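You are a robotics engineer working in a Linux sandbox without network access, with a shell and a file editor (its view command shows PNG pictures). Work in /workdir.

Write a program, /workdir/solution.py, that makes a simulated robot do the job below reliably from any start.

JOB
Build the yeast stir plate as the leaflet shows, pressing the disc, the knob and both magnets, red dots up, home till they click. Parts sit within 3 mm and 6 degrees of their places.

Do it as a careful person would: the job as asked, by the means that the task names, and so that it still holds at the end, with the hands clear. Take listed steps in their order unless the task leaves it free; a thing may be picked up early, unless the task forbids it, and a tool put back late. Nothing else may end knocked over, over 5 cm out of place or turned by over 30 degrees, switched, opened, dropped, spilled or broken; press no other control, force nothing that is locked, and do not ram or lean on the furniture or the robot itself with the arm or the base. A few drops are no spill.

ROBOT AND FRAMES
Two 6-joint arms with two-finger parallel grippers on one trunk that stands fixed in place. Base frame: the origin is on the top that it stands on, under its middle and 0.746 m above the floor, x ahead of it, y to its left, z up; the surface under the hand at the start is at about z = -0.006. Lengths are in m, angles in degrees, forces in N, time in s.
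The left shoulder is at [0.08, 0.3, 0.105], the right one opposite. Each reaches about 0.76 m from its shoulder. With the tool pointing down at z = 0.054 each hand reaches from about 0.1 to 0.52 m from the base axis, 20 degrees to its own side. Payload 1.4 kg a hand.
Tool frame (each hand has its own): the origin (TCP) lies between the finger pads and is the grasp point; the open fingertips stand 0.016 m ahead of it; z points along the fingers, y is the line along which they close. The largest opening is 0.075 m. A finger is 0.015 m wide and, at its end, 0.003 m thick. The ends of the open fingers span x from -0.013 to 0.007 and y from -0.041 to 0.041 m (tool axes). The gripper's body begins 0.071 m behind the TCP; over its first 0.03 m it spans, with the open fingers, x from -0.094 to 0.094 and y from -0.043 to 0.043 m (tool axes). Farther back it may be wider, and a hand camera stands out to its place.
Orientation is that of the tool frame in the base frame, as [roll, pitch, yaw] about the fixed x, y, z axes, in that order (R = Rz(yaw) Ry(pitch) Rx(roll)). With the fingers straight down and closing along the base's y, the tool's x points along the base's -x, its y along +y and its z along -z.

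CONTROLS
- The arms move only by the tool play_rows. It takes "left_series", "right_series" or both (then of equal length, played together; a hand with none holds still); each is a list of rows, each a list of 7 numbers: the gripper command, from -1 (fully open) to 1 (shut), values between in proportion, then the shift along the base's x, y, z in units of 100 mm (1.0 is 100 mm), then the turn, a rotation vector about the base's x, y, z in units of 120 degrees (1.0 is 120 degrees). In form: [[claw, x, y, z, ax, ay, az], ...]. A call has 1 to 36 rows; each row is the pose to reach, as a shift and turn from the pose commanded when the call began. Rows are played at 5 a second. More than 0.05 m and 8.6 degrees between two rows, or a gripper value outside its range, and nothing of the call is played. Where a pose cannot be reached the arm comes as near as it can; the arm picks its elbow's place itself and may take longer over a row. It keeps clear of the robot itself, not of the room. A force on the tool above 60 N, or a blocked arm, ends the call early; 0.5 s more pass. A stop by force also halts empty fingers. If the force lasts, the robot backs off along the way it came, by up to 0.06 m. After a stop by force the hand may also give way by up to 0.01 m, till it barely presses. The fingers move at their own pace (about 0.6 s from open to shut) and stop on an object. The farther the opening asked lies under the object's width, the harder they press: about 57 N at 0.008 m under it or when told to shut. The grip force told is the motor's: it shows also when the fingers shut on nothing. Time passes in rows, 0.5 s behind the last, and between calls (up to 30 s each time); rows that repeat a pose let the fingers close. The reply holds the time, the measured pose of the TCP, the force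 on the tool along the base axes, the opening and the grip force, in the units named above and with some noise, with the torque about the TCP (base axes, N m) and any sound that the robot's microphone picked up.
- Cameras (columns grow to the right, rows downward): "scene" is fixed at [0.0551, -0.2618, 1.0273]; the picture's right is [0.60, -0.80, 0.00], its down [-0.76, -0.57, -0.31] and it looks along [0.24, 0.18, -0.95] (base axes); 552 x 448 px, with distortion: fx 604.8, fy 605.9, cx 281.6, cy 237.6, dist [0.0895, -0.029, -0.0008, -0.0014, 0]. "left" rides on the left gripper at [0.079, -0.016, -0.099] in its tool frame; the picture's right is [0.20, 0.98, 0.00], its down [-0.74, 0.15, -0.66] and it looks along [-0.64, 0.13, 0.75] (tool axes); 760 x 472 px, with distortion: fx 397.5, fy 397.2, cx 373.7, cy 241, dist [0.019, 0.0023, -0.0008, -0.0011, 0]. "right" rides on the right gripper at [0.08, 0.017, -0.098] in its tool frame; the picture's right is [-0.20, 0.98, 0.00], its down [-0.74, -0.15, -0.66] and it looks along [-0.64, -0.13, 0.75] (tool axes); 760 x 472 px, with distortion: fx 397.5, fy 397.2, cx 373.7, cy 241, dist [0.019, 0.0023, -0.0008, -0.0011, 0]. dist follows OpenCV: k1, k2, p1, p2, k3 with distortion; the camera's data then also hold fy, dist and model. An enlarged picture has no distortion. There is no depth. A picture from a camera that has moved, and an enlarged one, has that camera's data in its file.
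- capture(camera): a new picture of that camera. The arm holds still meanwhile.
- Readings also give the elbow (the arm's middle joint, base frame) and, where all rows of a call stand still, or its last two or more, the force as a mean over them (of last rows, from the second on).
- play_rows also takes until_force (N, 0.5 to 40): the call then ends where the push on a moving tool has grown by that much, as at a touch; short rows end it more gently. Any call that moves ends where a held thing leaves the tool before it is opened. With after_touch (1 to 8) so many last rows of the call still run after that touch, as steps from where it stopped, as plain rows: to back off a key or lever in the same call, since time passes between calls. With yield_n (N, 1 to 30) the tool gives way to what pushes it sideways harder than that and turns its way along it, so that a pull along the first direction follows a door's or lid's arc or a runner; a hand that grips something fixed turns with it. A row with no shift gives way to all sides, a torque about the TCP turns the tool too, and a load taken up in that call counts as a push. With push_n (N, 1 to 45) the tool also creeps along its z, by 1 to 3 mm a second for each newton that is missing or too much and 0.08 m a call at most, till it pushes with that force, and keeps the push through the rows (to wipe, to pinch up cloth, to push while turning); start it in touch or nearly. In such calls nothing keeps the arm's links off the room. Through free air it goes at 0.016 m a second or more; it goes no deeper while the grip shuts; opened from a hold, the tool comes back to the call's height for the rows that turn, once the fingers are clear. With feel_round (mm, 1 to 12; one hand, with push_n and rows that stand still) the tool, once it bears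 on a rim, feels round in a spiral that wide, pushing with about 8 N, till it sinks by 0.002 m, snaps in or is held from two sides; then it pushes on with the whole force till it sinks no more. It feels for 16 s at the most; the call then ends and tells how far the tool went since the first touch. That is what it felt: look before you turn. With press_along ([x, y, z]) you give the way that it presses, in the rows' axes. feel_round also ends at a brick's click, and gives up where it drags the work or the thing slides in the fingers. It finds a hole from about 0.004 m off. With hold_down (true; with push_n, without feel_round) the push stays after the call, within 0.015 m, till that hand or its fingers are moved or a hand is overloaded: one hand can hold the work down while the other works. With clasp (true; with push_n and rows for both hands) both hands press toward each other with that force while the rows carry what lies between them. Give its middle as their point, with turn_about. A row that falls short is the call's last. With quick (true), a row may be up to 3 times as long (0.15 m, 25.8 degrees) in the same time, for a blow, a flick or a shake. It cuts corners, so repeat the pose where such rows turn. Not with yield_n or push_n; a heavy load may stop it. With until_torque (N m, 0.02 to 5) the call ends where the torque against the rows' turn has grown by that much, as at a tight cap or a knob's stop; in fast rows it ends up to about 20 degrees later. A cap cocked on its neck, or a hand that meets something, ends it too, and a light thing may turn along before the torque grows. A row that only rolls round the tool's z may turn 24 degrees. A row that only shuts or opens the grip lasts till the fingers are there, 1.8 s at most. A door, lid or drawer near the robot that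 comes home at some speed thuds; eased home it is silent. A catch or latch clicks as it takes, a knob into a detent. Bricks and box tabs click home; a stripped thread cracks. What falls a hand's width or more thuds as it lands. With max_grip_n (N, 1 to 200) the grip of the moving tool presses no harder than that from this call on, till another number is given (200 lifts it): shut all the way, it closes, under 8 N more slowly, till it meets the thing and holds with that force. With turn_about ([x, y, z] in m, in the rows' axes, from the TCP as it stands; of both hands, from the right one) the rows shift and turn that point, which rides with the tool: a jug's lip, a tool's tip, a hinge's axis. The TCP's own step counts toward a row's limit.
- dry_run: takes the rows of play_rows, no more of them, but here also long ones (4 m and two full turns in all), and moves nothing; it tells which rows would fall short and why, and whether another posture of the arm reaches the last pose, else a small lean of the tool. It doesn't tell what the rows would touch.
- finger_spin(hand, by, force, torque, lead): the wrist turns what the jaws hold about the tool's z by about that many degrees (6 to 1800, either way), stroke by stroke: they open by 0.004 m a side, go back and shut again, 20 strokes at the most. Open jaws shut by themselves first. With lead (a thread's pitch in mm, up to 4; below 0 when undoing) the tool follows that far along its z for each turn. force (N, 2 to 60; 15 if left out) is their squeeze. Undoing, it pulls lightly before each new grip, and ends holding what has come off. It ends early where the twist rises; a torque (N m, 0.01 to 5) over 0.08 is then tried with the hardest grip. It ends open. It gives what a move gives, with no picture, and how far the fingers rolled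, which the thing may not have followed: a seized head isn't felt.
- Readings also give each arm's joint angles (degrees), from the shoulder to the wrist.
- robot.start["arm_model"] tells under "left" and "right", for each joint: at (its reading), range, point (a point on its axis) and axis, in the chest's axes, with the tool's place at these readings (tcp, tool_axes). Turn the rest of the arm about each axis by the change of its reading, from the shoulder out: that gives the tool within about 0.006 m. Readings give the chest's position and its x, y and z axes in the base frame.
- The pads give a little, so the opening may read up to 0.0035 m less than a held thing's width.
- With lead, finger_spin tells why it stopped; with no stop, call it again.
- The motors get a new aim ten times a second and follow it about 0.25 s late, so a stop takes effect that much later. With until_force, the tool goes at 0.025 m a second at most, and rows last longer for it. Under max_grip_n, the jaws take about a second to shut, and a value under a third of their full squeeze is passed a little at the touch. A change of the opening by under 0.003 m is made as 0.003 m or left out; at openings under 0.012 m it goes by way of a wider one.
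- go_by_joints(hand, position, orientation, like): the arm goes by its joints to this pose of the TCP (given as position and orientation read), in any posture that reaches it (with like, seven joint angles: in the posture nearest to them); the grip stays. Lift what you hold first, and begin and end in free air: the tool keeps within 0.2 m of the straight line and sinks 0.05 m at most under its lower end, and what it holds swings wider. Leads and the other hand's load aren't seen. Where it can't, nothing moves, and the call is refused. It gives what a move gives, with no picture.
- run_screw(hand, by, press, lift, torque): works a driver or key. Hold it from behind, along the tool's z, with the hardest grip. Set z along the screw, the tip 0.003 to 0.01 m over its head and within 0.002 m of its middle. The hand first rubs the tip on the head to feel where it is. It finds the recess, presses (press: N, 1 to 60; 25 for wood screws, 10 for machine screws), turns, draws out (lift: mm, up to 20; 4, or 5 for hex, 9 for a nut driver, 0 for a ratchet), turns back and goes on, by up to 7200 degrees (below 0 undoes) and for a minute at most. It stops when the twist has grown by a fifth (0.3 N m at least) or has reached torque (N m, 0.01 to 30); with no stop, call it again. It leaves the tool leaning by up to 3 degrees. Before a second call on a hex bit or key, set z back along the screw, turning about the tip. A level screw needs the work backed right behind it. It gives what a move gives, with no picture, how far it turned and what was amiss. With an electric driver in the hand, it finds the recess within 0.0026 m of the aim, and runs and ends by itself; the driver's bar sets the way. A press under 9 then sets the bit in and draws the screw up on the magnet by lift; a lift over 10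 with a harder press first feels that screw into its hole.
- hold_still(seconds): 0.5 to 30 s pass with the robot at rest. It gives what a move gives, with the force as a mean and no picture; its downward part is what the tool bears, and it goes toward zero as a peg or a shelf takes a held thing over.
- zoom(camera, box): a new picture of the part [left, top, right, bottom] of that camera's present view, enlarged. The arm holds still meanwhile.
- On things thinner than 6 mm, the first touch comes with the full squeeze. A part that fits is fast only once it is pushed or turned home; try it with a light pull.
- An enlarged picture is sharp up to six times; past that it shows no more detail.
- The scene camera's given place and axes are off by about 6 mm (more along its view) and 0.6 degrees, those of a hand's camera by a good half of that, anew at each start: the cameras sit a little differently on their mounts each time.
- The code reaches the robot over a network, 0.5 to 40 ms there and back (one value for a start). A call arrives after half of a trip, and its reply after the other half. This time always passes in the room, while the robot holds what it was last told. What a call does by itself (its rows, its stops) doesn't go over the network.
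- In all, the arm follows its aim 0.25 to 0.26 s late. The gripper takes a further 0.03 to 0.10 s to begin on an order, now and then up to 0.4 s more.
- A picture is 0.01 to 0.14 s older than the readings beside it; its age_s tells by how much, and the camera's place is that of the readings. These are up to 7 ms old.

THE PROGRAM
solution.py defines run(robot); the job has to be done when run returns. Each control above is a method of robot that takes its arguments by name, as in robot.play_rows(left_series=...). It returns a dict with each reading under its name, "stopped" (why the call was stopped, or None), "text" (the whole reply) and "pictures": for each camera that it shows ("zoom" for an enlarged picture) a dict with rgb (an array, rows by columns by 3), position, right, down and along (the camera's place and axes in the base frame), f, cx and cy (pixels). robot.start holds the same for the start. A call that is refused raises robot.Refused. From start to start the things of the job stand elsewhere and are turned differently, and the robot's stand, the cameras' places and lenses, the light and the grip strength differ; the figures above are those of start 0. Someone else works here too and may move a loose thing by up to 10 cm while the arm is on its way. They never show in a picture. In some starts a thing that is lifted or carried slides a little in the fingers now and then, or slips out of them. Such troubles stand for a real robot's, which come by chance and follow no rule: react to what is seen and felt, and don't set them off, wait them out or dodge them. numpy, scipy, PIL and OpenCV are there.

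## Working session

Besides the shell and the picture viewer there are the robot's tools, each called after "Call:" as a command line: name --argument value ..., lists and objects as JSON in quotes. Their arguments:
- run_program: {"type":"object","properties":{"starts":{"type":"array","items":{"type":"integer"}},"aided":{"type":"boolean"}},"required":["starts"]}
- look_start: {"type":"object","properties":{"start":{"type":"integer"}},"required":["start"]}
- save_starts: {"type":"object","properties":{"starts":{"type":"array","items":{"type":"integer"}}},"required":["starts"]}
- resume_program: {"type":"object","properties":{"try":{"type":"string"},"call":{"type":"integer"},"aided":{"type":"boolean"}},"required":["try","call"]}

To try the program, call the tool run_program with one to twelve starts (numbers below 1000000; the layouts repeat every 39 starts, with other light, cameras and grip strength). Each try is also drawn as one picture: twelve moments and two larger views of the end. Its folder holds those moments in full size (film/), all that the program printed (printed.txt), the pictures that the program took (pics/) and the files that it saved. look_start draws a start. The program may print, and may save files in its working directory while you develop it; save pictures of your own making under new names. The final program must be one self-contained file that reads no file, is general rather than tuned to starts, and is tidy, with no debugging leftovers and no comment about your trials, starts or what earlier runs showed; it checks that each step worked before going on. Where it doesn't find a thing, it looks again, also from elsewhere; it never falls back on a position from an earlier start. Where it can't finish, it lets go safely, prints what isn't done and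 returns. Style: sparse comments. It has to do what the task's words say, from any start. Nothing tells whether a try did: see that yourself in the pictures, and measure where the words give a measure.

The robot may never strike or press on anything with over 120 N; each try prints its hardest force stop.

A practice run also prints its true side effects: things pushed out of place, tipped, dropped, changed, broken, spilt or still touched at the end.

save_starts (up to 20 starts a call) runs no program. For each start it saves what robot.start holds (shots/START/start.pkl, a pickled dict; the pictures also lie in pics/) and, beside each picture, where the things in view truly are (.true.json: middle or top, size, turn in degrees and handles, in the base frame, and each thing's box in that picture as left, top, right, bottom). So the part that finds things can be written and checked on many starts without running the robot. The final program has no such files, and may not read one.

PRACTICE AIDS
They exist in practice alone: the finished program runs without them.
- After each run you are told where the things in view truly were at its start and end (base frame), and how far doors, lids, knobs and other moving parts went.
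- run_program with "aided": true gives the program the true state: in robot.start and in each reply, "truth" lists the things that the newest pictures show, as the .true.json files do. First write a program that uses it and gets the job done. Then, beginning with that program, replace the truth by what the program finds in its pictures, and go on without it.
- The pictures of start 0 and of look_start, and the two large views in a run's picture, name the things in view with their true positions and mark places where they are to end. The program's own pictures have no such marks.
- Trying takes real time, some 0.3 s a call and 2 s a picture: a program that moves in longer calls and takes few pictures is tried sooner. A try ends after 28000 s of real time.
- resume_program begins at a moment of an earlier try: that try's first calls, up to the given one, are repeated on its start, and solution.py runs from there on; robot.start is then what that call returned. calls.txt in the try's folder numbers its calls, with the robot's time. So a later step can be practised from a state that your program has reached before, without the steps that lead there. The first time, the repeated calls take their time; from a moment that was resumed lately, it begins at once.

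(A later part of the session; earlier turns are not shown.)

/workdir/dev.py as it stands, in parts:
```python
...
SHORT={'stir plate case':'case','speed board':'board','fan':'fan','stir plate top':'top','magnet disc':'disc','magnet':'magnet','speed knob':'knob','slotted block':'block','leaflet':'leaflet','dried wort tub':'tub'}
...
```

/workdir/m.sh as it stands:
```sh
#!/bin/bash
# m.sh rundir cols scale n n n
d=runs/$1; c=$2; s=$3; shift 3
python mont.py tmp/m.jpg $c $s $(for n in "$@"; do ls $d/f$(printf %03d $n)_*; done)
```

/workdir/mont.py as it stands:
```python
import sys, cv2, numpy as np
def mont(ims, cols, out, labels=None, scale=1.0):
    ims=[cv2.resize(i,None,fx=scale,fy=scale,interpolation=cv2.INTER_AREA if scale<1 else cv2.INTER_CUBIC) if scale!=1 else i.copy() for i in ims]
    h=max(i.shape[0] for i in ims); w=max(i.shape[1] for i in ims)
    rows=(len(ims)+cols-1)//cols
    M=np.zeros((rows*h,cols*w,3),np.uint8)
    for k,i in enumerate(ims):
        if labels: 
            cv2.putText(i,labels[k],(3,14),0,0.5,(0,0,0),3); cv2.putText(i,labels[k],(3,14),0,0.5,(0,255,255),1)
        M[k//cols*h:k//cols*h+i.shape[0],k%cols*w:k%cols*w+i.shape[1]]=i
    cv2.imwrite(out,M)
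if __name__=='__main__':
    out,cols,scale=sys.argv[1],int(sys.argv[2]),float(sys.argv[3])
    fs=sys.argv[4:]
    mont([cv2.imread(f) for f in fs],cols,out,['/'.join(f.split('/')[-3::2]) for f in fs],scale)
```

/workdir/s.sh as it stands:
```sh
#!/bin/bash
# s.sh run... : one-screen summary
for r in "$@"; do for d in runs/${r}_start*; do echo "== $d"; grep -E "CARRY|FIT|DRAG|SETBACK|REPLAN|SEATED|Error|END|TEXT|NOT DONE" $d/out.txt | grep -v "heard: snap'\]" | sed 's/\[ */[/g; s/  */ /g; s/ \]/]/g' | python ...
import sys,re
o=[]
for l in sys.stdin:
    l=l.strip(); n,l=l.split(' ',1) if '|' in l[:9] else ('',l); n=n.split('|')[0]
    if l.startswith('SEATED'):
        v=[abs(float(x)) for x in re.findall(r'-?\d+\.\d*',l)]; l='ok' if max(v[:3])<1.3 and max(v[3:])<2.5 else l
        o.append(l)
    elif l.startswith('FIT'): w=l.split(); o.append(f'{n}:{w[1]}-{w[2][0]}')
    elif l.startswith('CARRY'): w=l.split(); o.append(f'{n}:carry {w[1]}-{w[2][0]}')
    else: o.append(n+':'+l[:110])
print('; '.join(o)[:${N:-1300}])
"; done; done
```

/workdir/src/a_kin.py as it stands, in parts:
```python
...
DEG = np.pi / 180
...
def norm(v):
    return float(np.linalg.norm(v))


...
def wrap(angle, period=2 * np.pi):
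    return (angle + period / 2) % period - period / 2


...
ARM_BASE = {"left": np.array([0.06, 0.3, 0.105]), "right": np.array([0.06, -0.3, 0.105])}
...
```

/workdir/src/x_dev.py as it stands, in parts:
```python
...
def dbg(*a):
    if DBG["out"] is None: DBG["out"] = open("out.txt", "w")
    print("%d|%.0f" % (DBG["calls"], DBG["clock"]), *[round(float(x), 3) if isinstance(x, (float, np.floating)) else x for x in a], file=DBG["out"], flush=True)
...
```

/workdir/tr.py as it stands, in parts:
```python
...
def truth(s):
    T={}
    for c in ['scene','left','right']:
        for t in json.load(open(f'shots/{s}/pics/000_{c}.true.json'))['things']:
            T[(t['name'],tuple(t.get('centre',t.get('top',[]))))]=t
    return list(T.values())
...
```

```bash
cd /workdir; ./s.sh 024
```

```text
== runs/024_start1
36:board-r; ok; 83:fan-r; ok; 127:disc-l; 132:SETBACK the disc is not where it was; 144:disc-l; 151:SETBACK the disc is not where it was; 163:disc-l; 170:SETBACK the disc is not where it was; 182:disc-l; 190:SETBACK the disc is not where it was; 202:disc-l; 210:SETBACK the disc is not where it was; 222:disc-l; 229:SETBACK the disc is not where it was; 241:disc-l; 248:SETBACK the disc is not where it was; 260:disc-l; 267:SETBACK the disc is not where it was; 289:END cpu 73.378
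== runs/024_start10
36:board-r; ok; 84:carry fan-l; 111:fan-l; 123:TEXT ['stopped in row 3 (left hand): the held thing left the tool; the commanded pose is now the measured one'; 123:SETBACK the fan has slipped; 135:fan-l; ok; 208:disc-r; ok; 277:carry magnet-r; 307:SETBACK the magnet is not where it was; 326:carry magnet-l; 356:carry magnet-r; 391:magnet-r; 395:SETBACK the magnet is not where it was; 420:SETBACK no grip reaches the magnet; 432:magnet-r; ok; 484:SETBACK the magnet is not where it was; 520:SETBACK the magnet is not where it was; 556:REPLAN the magnet is not where it was; 556:SETBACK no grip reaches the magnet; 568:SETBACK no grip reaches the magnet; 579:SETBACK no grip reaches the magnet; 590:SETBACK no grip reaches the magnet; 601:SETBACK no grip reaches the magnet; 622:END cpu 156.632
== runs/024_start3
36:carry case-r; 61:board-l; ok; 110:fan-l; 126:TEXT ['stopped in row 7 (left hand): the held thing left the tool; the commanded pose is now the measured one'; 126:SETBACK the arm was stopped on its way; 138:fan-l; ok; 192:disc-l; ok; 235:carry magnet-l; 266:magnet-l; ok; 307:carry magnet-l; 337:carry magnet-l; 378:magnet-l; ok; 434:top-r; ok; 477:knob-r; SEATED knob [-0.92 0.03 1.5] [0.4 -0.84 -0.02] False; SEATED knob [0.62 -0.3 1.59] [0.4 0.53 0.03] False; SEATED knob [0.61 -0.27 1.52] [0.47 0.58 0.03] False; 596:END cpu 65.392
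== runs/024_start4
36:board-r; SEATED board [-0.31 0.41 2.27] [-0.1 -0.01 -0.37] False; SEATED board [-0.28 0.37 2.83] [0.38 0.13 -0.33] False; SEATED board [-0.13 0.18 2.59] [0.34 0.42 -0.21] False; 114:SETBACK no grip reaches the case; 126:SETBACK no grip reaches the case; 137:SETBACK no grip reaches the case; 148:SETBACK no grip reaches the case; 159:SETBACK no grip reaches the case; 170:SETBACK no grip reaches the case; 181:SETBACK no grip reaches the case; 202:END cpu 104.251
== runs/024_start5
36:board-r; SEATED board [-0.2 0.15 1.34] [0.22 0.45 0.05] False; 96:fan-l; ok; 163:disc-r; ok; 219:carry magnet-l; 247:magnet-r; ok; 287:carry magnet-l; 315:carry magnet-r; 355:magnet-r; ok; 465:top-r; 468:REPLAN; 468:top-r; ok; 510:knob-r; ok; 573:END cpu 55.899
== runs/024_start7
36:board-l; ok; 99:fan-l; ok; 150:disc-l; ok; 192:carry magnet-r; 222:carry magnet-r; 248:magnet-r; ok; 284:carry magnet-l; 316:carry magnet-l; 343:magnet-l; ok; 384:top-r; ok; 454:knob-r; ok; 516:END cpu 56.023
```

```bash
cd /workdir && cat > r.sh <<'E'
#!/bin/bash
# r.sh run from to [exclude] : out.txt by call numbers
awk -F'|' -v a=$2 -v b=$3 '$1+0>=a && $1+0<=b' runs/$1/out.txt | grep -vE "${4:-^$}" | sed 's/\[ */[/g; s/  */ /g; s/ \]/]/g; s/|[0-9]*//' | cut -c1-${W:-150}
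E
chmod +x r.sh; ./r.sh 024_start1 127 132; echo; ./r.sh 024_start4 36 114 "line|TRUTH|fit f|feel"; echo; ./r.sh 024_start3 477 596 "line|fit f|feel|held" 
```

```text
127 SEATED fan [-0.21 -0.07 0.36] [-0.07 -0.03 -0.11] False
127 TRUTH fan(0.2,0.2 z10.0 yaw0 tilt0)
127 fit f058 fan 0.90 n232 0.967
127 FIT disc left 1.955 24.0
130 fit f059 disc 0.97 n173 0.32
131 fit f060 disc 0.95 n170 0.316
132 register left
132 fit f061 block 0.85 n107 0.0
132 fit f062 disc 0.89 n160 0.319
132 state s=1.002 z=-8.0 case(12,3,0) top(14,3,1) fan(11,3,0) block(11,3,0) board(11,3,-179) disc?(10,5,0) knob(12,2,-0) magnet(9,4,5) magnet(8,2,-20)
132 SETBACK the disc is not where it was

36 fingers right 0.791 [-0.41 -0.11 0.59]
36 FIT board right 2.08 12.0
38 pick board [-2.24 0.59 0.97] [0. -0. 0.13]
41 pick board [-1.83 -0.34 1.76] [0. -0. 0.1]
46 width 0.7 1.545 [0.17 -0.01 0.53]
47 held f039 board 0.90 n70 [-0.34 0.04 0.35] [0.13 -0.22 0.58]
51 held f040 board 0.87 n93 [-0.12 0.21 -0.17] [-0.07 -0.42 -0.21]
56 held f042 board 0.85 n89 [-0.02 -0.09 0.3] [-0.07 -0.02 0.1]
71 lowered [0.38 0.35 0.8] [-0.6 -0.5 8.]
79 SEATED board [-0.31 0.41 2.27] [-0.1 -0.01 -0.37] False
90 lowered [-0.07 0.21 0.01] [1.5 0.8 6.7]
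91 press [0.02 0.2 -0.5] [1.9 1.7 12.]
96 SEATED board [-0.28 0.37 2.83] [0.38 0.13 -0.33] False
107 lowered [-0.42 0.54 0.05] [1.1 0.7 8.6]
108 press [-0.14 0.24 -0.15] [1.6 0.8 9.4]
109 press [-0.26 0.43 -0.45] [0.6 0.8 13.4]
114 SEATED board [-0.13 0.18 2.59] [0.34 0.42 -0.21] False
114 transfer case 37 0 6.946
114 SETBACK no grip reaches the case

477 SEATED top [0.04 -0.05 0.03] [-0. -0.3 -0.11] False
477 TRUTH top(-0.1,-0.7 z43.9 yaw0 tilt0)
477 FIT knob right 0.871 -0.0
479 pick knob [-1.56 -0.32 0.87] [0. 0. 0.04]
482 pick knob [-1.25 0.32 1.02] [0. 0. 0.37]
486 width 27.7 28.732 [0.04 0.28 0.53]
497 TRUTH knob(-1.7,-93.7 z42.0 yaw109 tilt1)
499 TRUTH knob(-0.6,-93.0 z42.0 yaw109 tilt1)
507 lowered [-0.25 0.22 2.1] [1.3 2. 3.7]
508 press [-0.55 0.32 1.55] [1.2 1.5 5.8]
509 press [-0.35 0.12 1.23] [1.4 1.9 7.2]
510 press [-0.46 0.02 0.97] [1.6 0.9 9.6]
511 press [-1.26 0.82 0.62] [1.9 1.4 11.3]
512 press [-1.26 0.82 0.3] [4.2 2. 13.6]
513 press [-1.5 0.62 -0.23] [1.9 0.3 15.]
514 press [-1.52 0.53 -0.79] [1.2 0. 17.8]
515 press [-1.73 0.73 -1.03] [2. -0.2 18.9]
516 press [-1.56 0.74 -1.47] [1.5 -0.3 21.5]
517 press [-1.56 0.64 -2.03] [0. -2.6 21.5]
518 press [-1.56 0.74 -2.45] [1.2 -1.8 24.8]
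526 SEATED knob [-0.92 0.03 1.5] [0.4 -0.84 -0.02] False
526 TRUTH knob(-0.4,-92.0 z31.5 yaw108 tilt0)
538 lowered [1.4 0.73 0.66] [1.5 2.3 4.4]
539 press [1.48 0.7 0.29] [-0.9 1. 5.9]
540 press [1.48 0.6 -0.11] [-0.6 0.6 9.7]
541 press [1.77 0.61 -0.49] [0.2 2.4 12.3]
542 press [1.76 0.49 -0.83] [0. 2. 13.6]
543 press [1.37 0.28 -1.24] [-1.9 -0.1 12.9]
544 press [1.16 0.37 -1.55] [-2. -1.7 16.8]
545 press [1.27 0.38 -1.83] [-3.2 -0.8 19.3]
546 press [1.18 0.4 -2.17] [-4.6 -1.1 21.3]
547 press [1.07 0.58 -2.53] [-4.7 -1.7 23.6]
548 press [1.25 0.67 -3.87] [-6.4 -3.5 24.7]
549 press [0.98 0.4 -6.68] [-5.9 -3.9 26.]
554 SEATED knob [0.62 -0.3 1.59] [0.4 0.53 0.03] False
554 TRUTH knob(0.6,-92.2 z31.5 yaw107 tilt0)
569 lowered [0.23 1.1 0.49] [2.2 2. 6.]
570 press [0.32 1.09 0.17] [1.3 2.5 8.4]
571 press [0.2 0.95 -0.21] [-0.7 1.7 9.2]
572 press [0.29 0.95 -0.41] [-1.7 -0.4 10.7]
573 press [0.09 0.94 -0.72] [-2. -0.6 12.1]
574 press [-0.19 1.25 -1.3] [-1.3 1. 16.8]
575 press [-0.3 1.24 -1.72] [-1.8 0.1 17.]
576 press [-0.3 1.45 -1.72] [-3.1 -0.8 20.3]
577 press [-0.4 1.34 -2.03] [-5.4 -1.9 21.5]
578 press [-0.41 1.62 -2.47] [-4.3 -1.5 23.4]
579 press [-0.42 1.31 -4.19] [-4.8 -3.3 25.4]
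580 press [-0.69 1.46 -6.69] [-5.8 -2.2 26.]
585 SEATED knob [0.61 -0.27 1.52] [0.47 0.58 0.03] False
585 TRUTH knob(0.7,-91.2 z31.5 yaw107 tilt0)
595 register scene
595 state s=1.048 z=-1.9 case(-7,-3,-0) top(-7,-3,-0) fan(-6,-3,0) block?(-6,-2,-0) board(-7,-2,180) disc(-7,-3,-0) knob(-6,-3,0) magnet(-6,-2,-142) m
596 TRUTH board(-0.6,47.0 z5.7 yaw-180 tilt0) fan(0.2,1.2 z10.5 yaw-90 tilt0) top(0.1,0.3 z43.9 yaw0 tilt0) disc(0.2,1.2 z28.6 yaw-180 tilt0) magnet(1
596 END cpu 65.392
```

```bash
cd /workdir && cat exp.sh; cat tmp/exp_run.py | head -30; grep -n "fit f" runs/024_start4/out.txt | grep -E "^[0-9]+:(79|96)\|"; for s in 5 7; do grep -A60 "FIT knob" runs/024_start$s/out.txt | grep -E "press|lowered|snap|SEATED|TRUTH" | cut -c1-100; done; grep -h -B2 -A1 "snap" runs/024_start{3,5,7,10}/out.txt | grep -E "press|lowered" | cut -c1-90
```

```text
#!/bin/bash
cat src/[a-w]_*.py ${1:-tmp/exp_run.py} src/x_dev.py > solution.py; python -m py_compile solution.py
def run(robot):
    B=Bench(robot);a=B.arms[0]
    a.slide(shifted(a.aim,(-0.05,0,-0.02)));G=a.aim
    def series(name,f,n):
        o=[]
        for k in range(n):
            f(k);o.append(gap(G,a.read)[0]/MM)
        dbg(name);[dbg('   ',' '.join('%.1f'%v for v in r)) for r in np.array(o).T]
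    series('same',lambda k:a.play([G]),8)
    series('x+0.25',lambda k:a.play([shifted(G,EX*0.25*MM*k)]),24)
    series('y+0.25',lambda k:a.play([shifted(G,EY*0.25*MM*k)]),24)
    series('z-0.5',lambda k:a.play([shifted(G,-EZ*0.5*MM*k)]),24)
    series('approach',lambda k:a.play([shifted(G,np.array([3,3,12])*MM*t) for t in (0.5,1,1,0.8,0.6,0.42,0.26,0.13,0.04,0)]),10)
    series('slow',lambda k:a.play([shifted(G,np.array([3,3,12])*MM*t) for t in (0.5,1,*np.linspace(1,0,25))]),10)
    series('dither',lambda k:a.play([shifted(G,np.array([np.cos(2*j),np.sin(2*j),np.cos(1.3*j)])*MM*t) for j,t in enumerate(np.linspace(4,0,16))]),10)
    series('hold',lambda k:B.take(robot.hold_still(seconds=2)),6)
79:79|104   fit f045 board 0.87 n128 0.605
86:96|121   fit f048 board 0.84 n128 0.613
542|636   TRUTH knob(0.3,-93.6 z44.0 yaw-35 tilt0)
553|646   lowered [-0.33  0.54  1.18] [4.1 0.7 6.7]
554|648   TEXT ['heard: snap']
554|648     press [-0.23 -0.06 -0.02] [2.4 0.9 8.7]
562|655   SEATED knob [-0.67 -0.03  0.41] [-0.19 -0.68  0.02] True
562|655   TRUTH knob(0.7,-91.3 z30.4 yaw-35 tilt0)
573|659   TRUTH board(1.0,46.2 z6.3 yaw0 tilt0) fan(0.4,-0.5 z10.5 yaw0 tilt0) top(0.4,-0.5 z44.0 ya
475|545   TRUTH knob(0.5,-91.0 z43.0 yaw14 tilt1)
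484|551   TRUTH knob(-0.5,-92.1 z43.0 yaw14 tilt1)
494|560   lowered [0.23 0.16 1.25] [3.5 2.6 4.7]
495|562     press [-0.15  0.88  0.89] [4.6 3.3 6.8]
496|564     press [-0.49  1.02  0.09] [3.7 3.1 7.4]
497|565   TEXT ['heard: snap']
497|565     press [-1.09  1.02 -1.17] [3.  2.2 9.3]
505|572   SEATED knob [-0.11  0.21  0.32] [-0.37 -0.46  0.  ] True
505|572   TRUTH knob(-0.5,-92.1 z30.0 yaw14 tilt0)
516|578   TRUTH board(0.2,47.1 z6.0 yaw-180 tilt0) fan(-0.3,0.0 z10.0 yaw90 tilt0) top(-1.3,-0.0 z44
227|271   lowered [ 0.1   0.09 -0.5 ] [ 1.6 -0.4  5.8]
297|351   lowered [ 0.06 -0.53  4.63] [ 1.9 -2.   6.5]
298|353     press [-0.45 -0.4   4.35] [1.3 0.  6.3]
299|354     press [-0.27  0.19 -1.12] [0.2 0.3 6.1]
420|479   lowered [-0.24 -0.39  4.84] [ 1.  -2.7  5. ]
426|485   lowered [-0.35  0.22 -0.46] [-0.8 -0.1  2.3]
211|247   lowered [ 0.4  -0.28 -0.03] [ 1.3 -0.7  4.8]
279|336   lowered [ 0.11  0.08 -0.57] [-0.2  2.2  8.2]
450|528   lowered [-0.69 -0.33 -1.16] [-1.   0.6  7.1]
553|646   lowered [-0.33  0.54  1.18] [4.1 0.7 6.7]
554|648     press [-0.23 -0.06 -0.02] [2.4 0.9 8.7]
184|209   lowered [ 0.15 -0.13 -0.13] [ 1.4 -1.9  3.8]
276|330   lowered [ 0.69  0.37 -0.4 ] [2.2 1.5 3.7]
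376|445   lowered [ 0.59 -0.6  -0.44] [ 2.  -0.1  5.2]
495|562     press [-0.15  0.88  0.89] [4.6 3.3 6.8]
496|564     press [-0.49  1.02  0.09] [3.7 3.1 7.4]
497|565     press [-1.09  1.02 -1.17] [3.  2.2 9.3]
267|306   lowered [ 0.4  -0.76 -0.13] [1.2 0.9 6.6]
471|586   lowered [-0.14 -0.14 -1.06] [1.2 1.1 7.1]
```

```bash
cd /workdir && cat > tmp/exp_run.py <<'E'
def run(robot):
    def shot(n):
        r=robot.capture(camera='right'); cv2.imwrite(f'f{n:03d}_r.jpg',r['pictures']['right']['rgb'][150:472,150:610,::-1])
        dbg([(t['name'],t['centre'],t['tilt']) for t in r['truth'] if 'knob' in t['name'] or 'case' in t['name']])
    shot(1)
    for k in range(8):
        r=robot.play_rows(right_series=[[1,0,0,-0.025,0,0,0]]+[[1,0,0,-0.05,0,0,0]]*3)
        dbg(r['right_position'],r['right_orientation'],r['right_force'],r['right_torque'],r['right_grip_width'],r['right_joint angles'],[l for l in r['text'].split('\n') if 'heard' in l or 'stopped' in l])
        if k in (1,4,7): shot(2+k//3)
E
./exp.sh; ./m.sh 024_start4 2 1 45 48; cp tmp/m.jpg tmp/m2.jpg
```

```text
(no output)
```

Call:
resume_program --try "024_start3" --call 546 --aided true

```text
start 3: the program ran to its end; ended at 640 s after 12 calls; force stops 0; side effects: sp knob is still touched; picture: runs/025_start3/film.png
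truly, at the start (base frame, m): stir plate case middle [0.178, -0.021, 0.023], turned 101.0 degrees; speed board middle [0.32, 0.152, 0.022], turned -53.0 degrees; fan middle [0.241, 0.294, 0.009], turned -84.0 degrees; stir plate top middle [0.24, -0.249, 0.008], turned -1.0 degrees; magnet disc middle [0.405, 0.35, 0.003], turned -96.0 degrees; magnet middle [0.425, -0.035, 0.003], turned -151.0 degrees; magnet middle [0.393, 0.135, 0.003], turned -41.0 degrees; speed knob middle [0.357, -0.213, 0.007], turned 109.0 degrees; slotted block middle [0.32, 0.152, 0.006], turned -53.0 degrees; leaflet middle [0.625, -0.039, 0.127], turned -87.0 degrees
truly, at the end (base frame, m): stir plate case middle [0.233, -0.018, 0.023], turned 101.0 degrees; stir plate top middle [0.208, -0.023, 0.054], turned 101.0 degrees; magnet disc middle [0.207, -0.023, 0.033], turned -79.0 degrees; magnet middle [0.21, -0.038, 0.041], turned 91.0 degrees; speed knob middle [0.302, -0.004, 0.039], turned -152.0 degrees; slotted block middle [0.32, 0.152, 0.006], turned -53.0 degrees; leaflet middle [0.625, -0.039, 0.127], turned -87.0 degrees
```

View /workdir/tmp/m2.jpg

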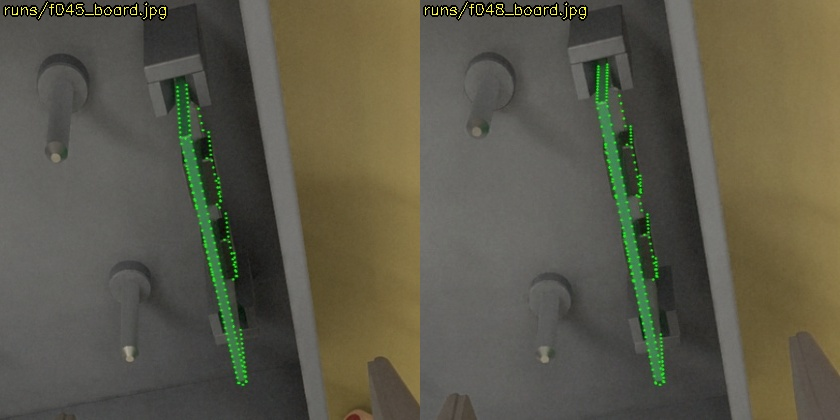

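```bash
cd /workdir && cat runs/025_start3/out.txt | cut -c1-230; ./m.sh 025_start3 4 0.8 1 2 3 4
```

```text
1|0 [('stir plate case', [0.233, -0.018, 0.023], 0), ('speed knob', [0.302, -0.004, 0.04], 0)]
2|0 [0.2943, 0.0026, 0.0639] [-174.3, 1.1, -18.8] [-5.6, -2.0, 23.2] [-0.29, 0.18, -0.04] 0.0 [57.6, 18.0, 0.0, 97.7, 59.0, 87.5, -103.5] []
3|0 [0.2942, 0.0027, 0.0627] [-173.9, 1.0, -18.8] [-6.4, -2.6, 25.5] [-0.29, 0.19, -0.02] 0.0 [57.6, 17.7, 0.0, 98.4, 58.2, 87.5, -103.5] []
4|0 [('stir plate case', [0.233, -0.018, 0.023], 0), ('speed knob', [0.302, -0.004, 0.04], 1)]
5|0 [0.2939, 0.0026, 0.0598] [-174.0, 1.1, -18.8] [-6.8, -3.6, 26.0] [-0.22, 0.16, -0.02] 0.0 [57.6, 18.0, 0.0, 98.8, 57.7, 87.6, -103.4] []
6|0 [0.2941, 0.0028, 0.059] [-173.8, 0.7, -18.8] [-7.6, -1.9, 28.1] [-0.29, 0.17, -0.05] 0.0 [57.8, 17.8, 0.0, 99.2, 57.1, 87.8, -103.3] []
7|0 [0.2936, 0.0021, 0.0577] [-174.0, 0.8, -18.8] [-7.9, -4.6, 29.3] [-0.29, 0.2, -0.02] 0.0 [57.8, 17.8, 0.0, 99.5, 57.0, 87.9, -103.3] []
8|0 [('stir plate case', [0.233, -0.018, 0.023], 0), ('speed knob', [0.302, -0.004, 0.039], 4)]
9|0 [0.2931, 0.0013, 0.0563] [-174.1, 0.7, -18.9] [-7.1, -5.2, 32.3] [-0.28, 0.19, 0.01] 0.0 [57.9, 17.8, 0.0, 99.8, 56.8, 88.0, -103.1] ['heard: snap']
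10|0 [0.2932, 0.0015, 0.0559] [-174.1, 0.6, -18.9] [-9.6, -4.1, 35.2] [-0.32, 0.19, -0.01] 0.0 [57.9, 17.9, 0.0, 99.8, 56.7, 88.0, -103.1] []
11|0 [0.2932, 0.0016, 0.0557] [-174.1, 0.5, -18.8] [-8.7, -4.8, 37.7] [-0.35, 0.2, -0.04] 0.0 [58.0, 17.9, 0.0, 99.9, 56.6, 88.2, -103.1] []
12|0 [('stir plate case', [0.233, -0.018, 0.023], 0), ('speed knob', [0.302, -0.004, 0.039], 2)]
12|0 END cpu 0.085
```

View /workdir/tmp/m.jpg

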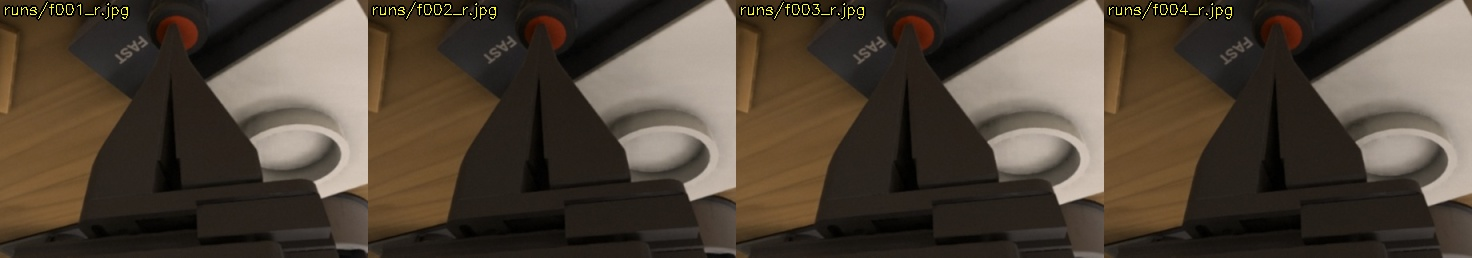

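```bash
cd /workdir && ./r.sh 024_start10 302 326 "fit f... [^m]|state|register"; echo; ./r.sh 024_start10 386 432 "fit f... [^m]|state|register"; echo;  ./r.sh 024_start10 478 520 "fit f... [^m]|state|register"; ./r.sh 024_start10 552 557 "fit f... [^m]|state|register"
```

```text
305 magnet f095 [0.31 0.05] k 36 0.55 rival 0.49 lying 0.49 up 0.55
306 magnet f096 [0.31 0.05] k 36 0.54 rival 0.49 lying 0.49 up 0.54
307 magnet f097 [0.31 0.05] k 36 0.59 rival 0.54 lying 0.54 up 0.59
307 SETBACK the magnet is not where it was
319 magnet f099 [0.4 0.01] k 35 0.75 rival 0.64 lying 0.75 up 0.26
319 magnet f100 [0.31 0.05] k 16 0.56 rival 0.49 lying 0.56 up 0.55
323 magnet f101 [0.4 0.01] k 32 0.71 rival 0.66 lying 0.71 up 0.00
323 magnet f102 [0.4 0.01] k 34 0.87 rival 0.86 lying 0.87 up 0.00
326 magnet f103 [0.4 0.02] k 34 0.72 rival 0.49 lying 0.72 up 0.00
326 fit f104 magnet 0.94 n120 [-0.54 4.05 -4.13] [-0.51 0.16 2.86]
326 transfer magnet 1 25 0.339
326 CARRY magnet left 2.371 [0.39 0.12 0.]

386 lowered [0.82 0.65 4.93] [-0.7 0.9 1.5]
391 magnet f119 [0.33 0.07] k 36 0.55 rival 0.49 lying 0.49 up 0.55
391 fit f120 magnet 0.99 n101 [0.1 -0.17 1.7] [0.13 -0.1 -0.]
391 FIT magnet right 1.44 -0.0
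393 magnet f121 [0.33 0.07] k 36 0.51 rival 0.47 lying 0.49 up 0.51
394 magnet f122 [0.33 0.07] k 36 0.51 rival 0.47 lying 0.49 up 0.51
395 magnet f123 [0.33 0.07] k 36 0.55 rival 0.50 lying 0.52 up 0.55
395 magnet f124 [0.31 0.05] k 30 0.55 rival 0.48 lying 0.55 up 0.49
395 SETBACK the magnet is not where it was
407 magnet f126 [0.4 0.02] k 32 0.00 rival 0.00 lying 0.00 up 0.00
407 magnet f127 [0.31 0.05] k 15 0.56 rival 0.48 lying 0.56 up 0.54
407 magnet f128 [0.33 0.07] k 15 0.56 rival 0.48 lying 0.56 up 0.54
407 magnet f129 [0.31 0.05] k 15 0.56 rival 0.48 lying 0.56 up 0.54
407 magnet f130 [0.33 0.07] k 15 0.56 rival 0.48 lying 0.56 up 0.54
413 magnet f133 [0.31 0.05] k 6 0.56 rival 0.43 lying 0.56 up 0.45
413 magnet f134 [0.34 0.07] k 7 0.59 rival 0.45 lying 0.59 up 0.43
413 magnet f135 [0.31 0.05] k 6 0.56 rival 0.43 lying 0.56 up 0.45
413 magnet f136 [0.34 0.07] k 7 0.59 rival 0.45 lying 0.59 up 0.43
415 magnet f137 [0.32 0.05] k 5 0.56 rival 0.41 lying 0.56 up 0.37
415 magnet f138 [0.32 0.05] k 5 0.56 rival 0.41 lying 0.56 up 0.37
417 magnet f139 [0.31 0.05] k 3 0.63 rival 0.46 lying 0.63 up 0.39
417 magnet f140 [0.31 0.05] k 13 0.64 rival 0.64 lying 0.64 up 0.54
420 magnet f141 [0.3 0.06] k 36 0.60 rival 0.48 lying 0.53 up 0.60
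420 fit f142 magnet 0.98 n114 [0.07 -0. -0.69] [0.03 0.22 -0.]
420 transfer magnet 164 0 40.009
420 SETBACK no grip reaches the magnet
432 FIT magnet right 1.957 -0.0

479 SEATED magnet [0.09 0.01 -0.1] [-0.06 0.03 0.] True
479 TRUTH magnet(14.9,0.3 z33.5 yaw140 tilt0)
479 fit f156 magnet 0.96 n104 1.0
482 magnet f157 [0.31 0.05] k 14 0.38 rival 0.31 lying 0.39 up 0.00
483 magnet f158 [0.31 0.05] k 14 0.40 rival 0.31 lying 0.40 up 0.00
484 magnet f159 [0.33 0.07] k 4 0.53 rival 0.51 lying 0.53 up 0.45
484 SETBACK the magnet is not where it was
496 magnet f161 [0.33 0.07] k 15 0.56 rival 0.48 lying 0.56 up 0.55
502 magnet f164 [0.34 0.07] k 8 0.54 rival 0.43 lying 0.54 up 0.44
515 magnet f166 [0.34 0.07] k 16 0.60 rival 0.42 lying 0.60 up 0.36
515 magnet f167 [0.33 0.06] k 14 0.63 rival 0.42 lying 0.63 up 0.36
518 magnet f168 [0.33 0.06] k 14 0.44 rival 0.34 lying 0.44 up 0.32
519 magnet f169 [0.33 0.06] k 14 0.45 rival 0.34 lying 0.45 up 0.31
520 magnet f170 [0.33 0.07] k 3 0.52 rival 0.48 lying 0.52 up 0.46
520 SETBACK the magnet is not where it was
554 magnet f179 [0.24 -0.01] k 29 0.47 rival 0.46 lying 0.47 up 0.00
555 magnet f180 [0.24 -0.01] k 29 0.47 rival 0.46 lying 0.47 up 0.00
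556 magnet f182 [0.34 0.07] k 36 0.61 rival 0.54 lying 0.59 up 0.61
556 magnet f183 [0.02 -0.19] k 35 0.78 rival 0.26 lying 0.78 up 0.00
556 REPLAN the magnet is not where it was
556 SETBACK no grip reaches the magnet
```

```bash
cd /workdir && ./m.sh 024_start10 6 0.9 95 100 103 119 121 139 141 157 179 183 102 99; ls runs/024_start10/pics | grep -E "png" | sed -n '1,20p' | tr '\n' ' '
```

```text
000_left.png 000_right.png 000_scene.png 004_scene.png 008_zoom.png 009_zoom.png 010_zoom.png 011_zoom.png 012_zoom.png 013_zoom.png 014_zoom.png 015_zoom.png 016_zoom.png 017_scene.png 020_left.png 022_left.png 025_left.png 028_left.png 030_zoom.png 034_right.png 
```

View /workdir/tmp/m.jpg

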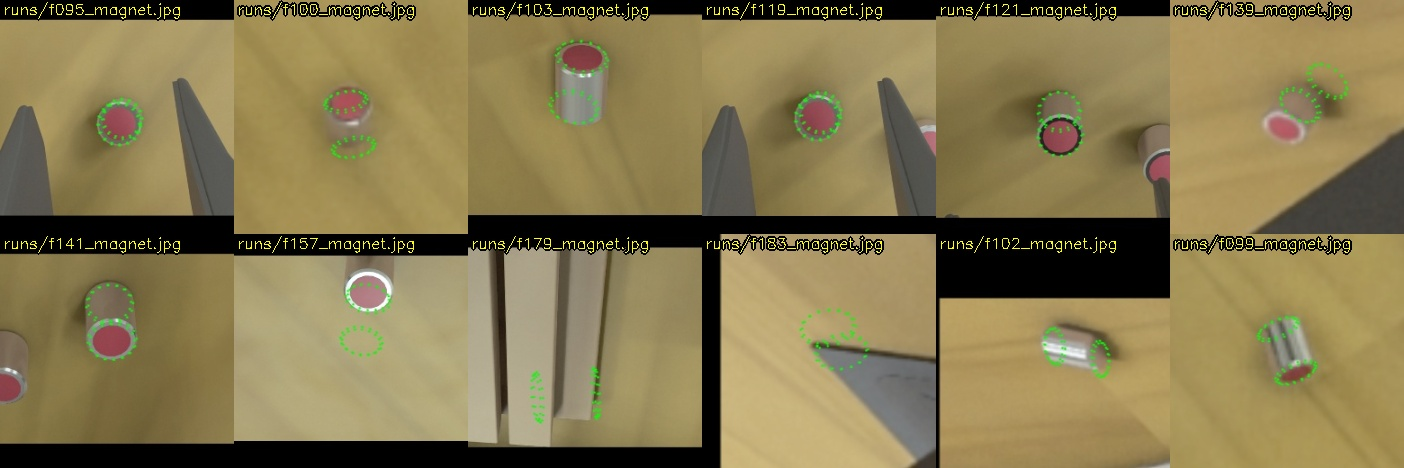

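```bash
cd /workdir && cat tmp/p1.py; cat tr.py; export OMP_NUM_THREADS=1 OPENBLAS_NUM_THREADS=1; python - <<'E'
from dev import *
import tr
for s in range(20):
    o=[]
    for t in tr.truth(s):
        k=SHORT.get(t['name'])
        if k in('leaflet','tub','block',None): continue
        b=min(ARM_BASE.values(),key=lambda b:norm((t['centre']-b)[:2])); v=t['centre']-b; d=norm(v[:2])
        if d>0.5 or d<0.17: o.append('%s %.3f rel%d'%(k,d,wrap(t['yaw']-np.arctan2(v[1],v[0])/DEG,180)))
    if o: print(s,o)
E
```

```text
import sys; sys.path.insert(0,'/workdir')
from dev import *
import tr
class R: pass
def setup(s):
    r=R();r.start=pickle.load(open(f'shots/{s}/start.pkl','rb'));B=Bench(r);T=tr.truth(s)+tr.truth(s+39);sc=true_scale(T);W=B.world
    W.x[0]=sc;W.x[1]=T[0]['foot_top_z'][0];seen=set();mi=0
    for t in T:
        k=SHORT.get(t['name']);key=(k,tuple(np.round(t['centre'],2)))
        if key in seen: continue
        seen.add(key)
        if k=='leaflet': B.leaflet=np.array([*apply(true_pose(t,1),(0,-t['size'][1]/2,0))[:2],t['yaw']*DEG,t['size'][0]])
        elif k=='magnet':
            if mi<2: B.magnets[mi].stand(W.resting(*t['centre'][:2],t['yaw']*DEG,LYING),LYING);mi+=1
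        elif k in SIGNS: getattr(B,k).stand(true_pose(t,sc))
    return B
def tilt(m): return m.arm.hand[0]+'%.1f'%m.cost
if __name__=='__main__':
  DBG['out']=open('/dev/null','w')
  for s in map(int,sys.argv[1:]):
    B=setup(s);P=Planner(B);o=[];t0=time.time()
    for part in (B.board,B.fan,B.disc,*B.magnets,B.top,B.knob):
        if not part.on_table: continue
        o.append(' '+part.kind[:3]+':')
        for it in range(4):
            up=copy.copy(part);up.rest=UPRIGHT
            E=P.seating(part,grips(up))
            if part.rest is LYING:
                m,rest=P.raising(part,P.direct(up,E)[1])
                if not m: o.append('FAIL');break
                o.append(('up' if rest is UPRIGHT else 'mv')+tilt(m)+',');part.stand(m.goal if rest is LYING else pose(m.goal[:3,3]),rest);continue
            m,E=P.direct(part,E)
            if part is B.board and it==0 and (not m or m.cost>2 or P.case_cost(B.case.T)>2):
                c=P.shifting_case(part)
                if c: o.append('CASE%s(%.0fmm,%.0f),'%(tilt(c),norm(c.goal[:3,3]-B.case.T[:3,3])/MM,wrap(yaw_of(c.goal)-yaw_of(B.case.T))/DEG));B.case.stand(c.goal);continue
                o.append('noCASE,')
            if m: o.append(tilt(m));break
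            m=part is not B.board and P.handing_over(part,E)
            if not m: o.append('FAIL');break
            o.append('mv'+tilt(m)+',');part.stand(m.goal)
        part.ride(P.parent(part),P.seats(part)[0])
    print(s,''.join(o),round(time.time()-t0),flush=True)
import json,glob,pickle
def truth(s):
    T={}
    for c in ['scene','left','right']:
        for t in json.load(open(f'shots/{s}/pics/000_{c}.true.json'))['things']:
            T[(t['name'],tuple(t.get('centre',t.get('top',[]))))]=t
    return list(T.values())
if __name__=='__main__':
    import collections,os
    D=collections.defaultdict(list)
    for s in sorted(map(int,os.listdir('shots'))):
        for t in truth(s): D[t['name']].append((s,t))
    for n,l in D.items():
        print(n)
        for s,t in l: print('  ',s,t.get('centre'),t['size'],t['yaw'],t['tilt'],t['foot_top_z'])
2 ['top 0.142 rel-9', 'magnet 0.114 rel71']
6 ['top 0.601 rel-53', 'knob 0.745 rel-40']
8 ['board 0.560 rel28', 'fan 0.578 rel64', 'magnet 0.519 rel60']
9 ['knob 0.535 rel-31']
10 ['fan 0.123 rel-73']
12 ['fan 0.126 rel65']
13 ['top 0.700 rel-65', 'knob 0.531 rel70']
17 ['magnet 0.138 rel21']
18 ['top 0.653 rel58', 'knob 0.715 rel56']
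```

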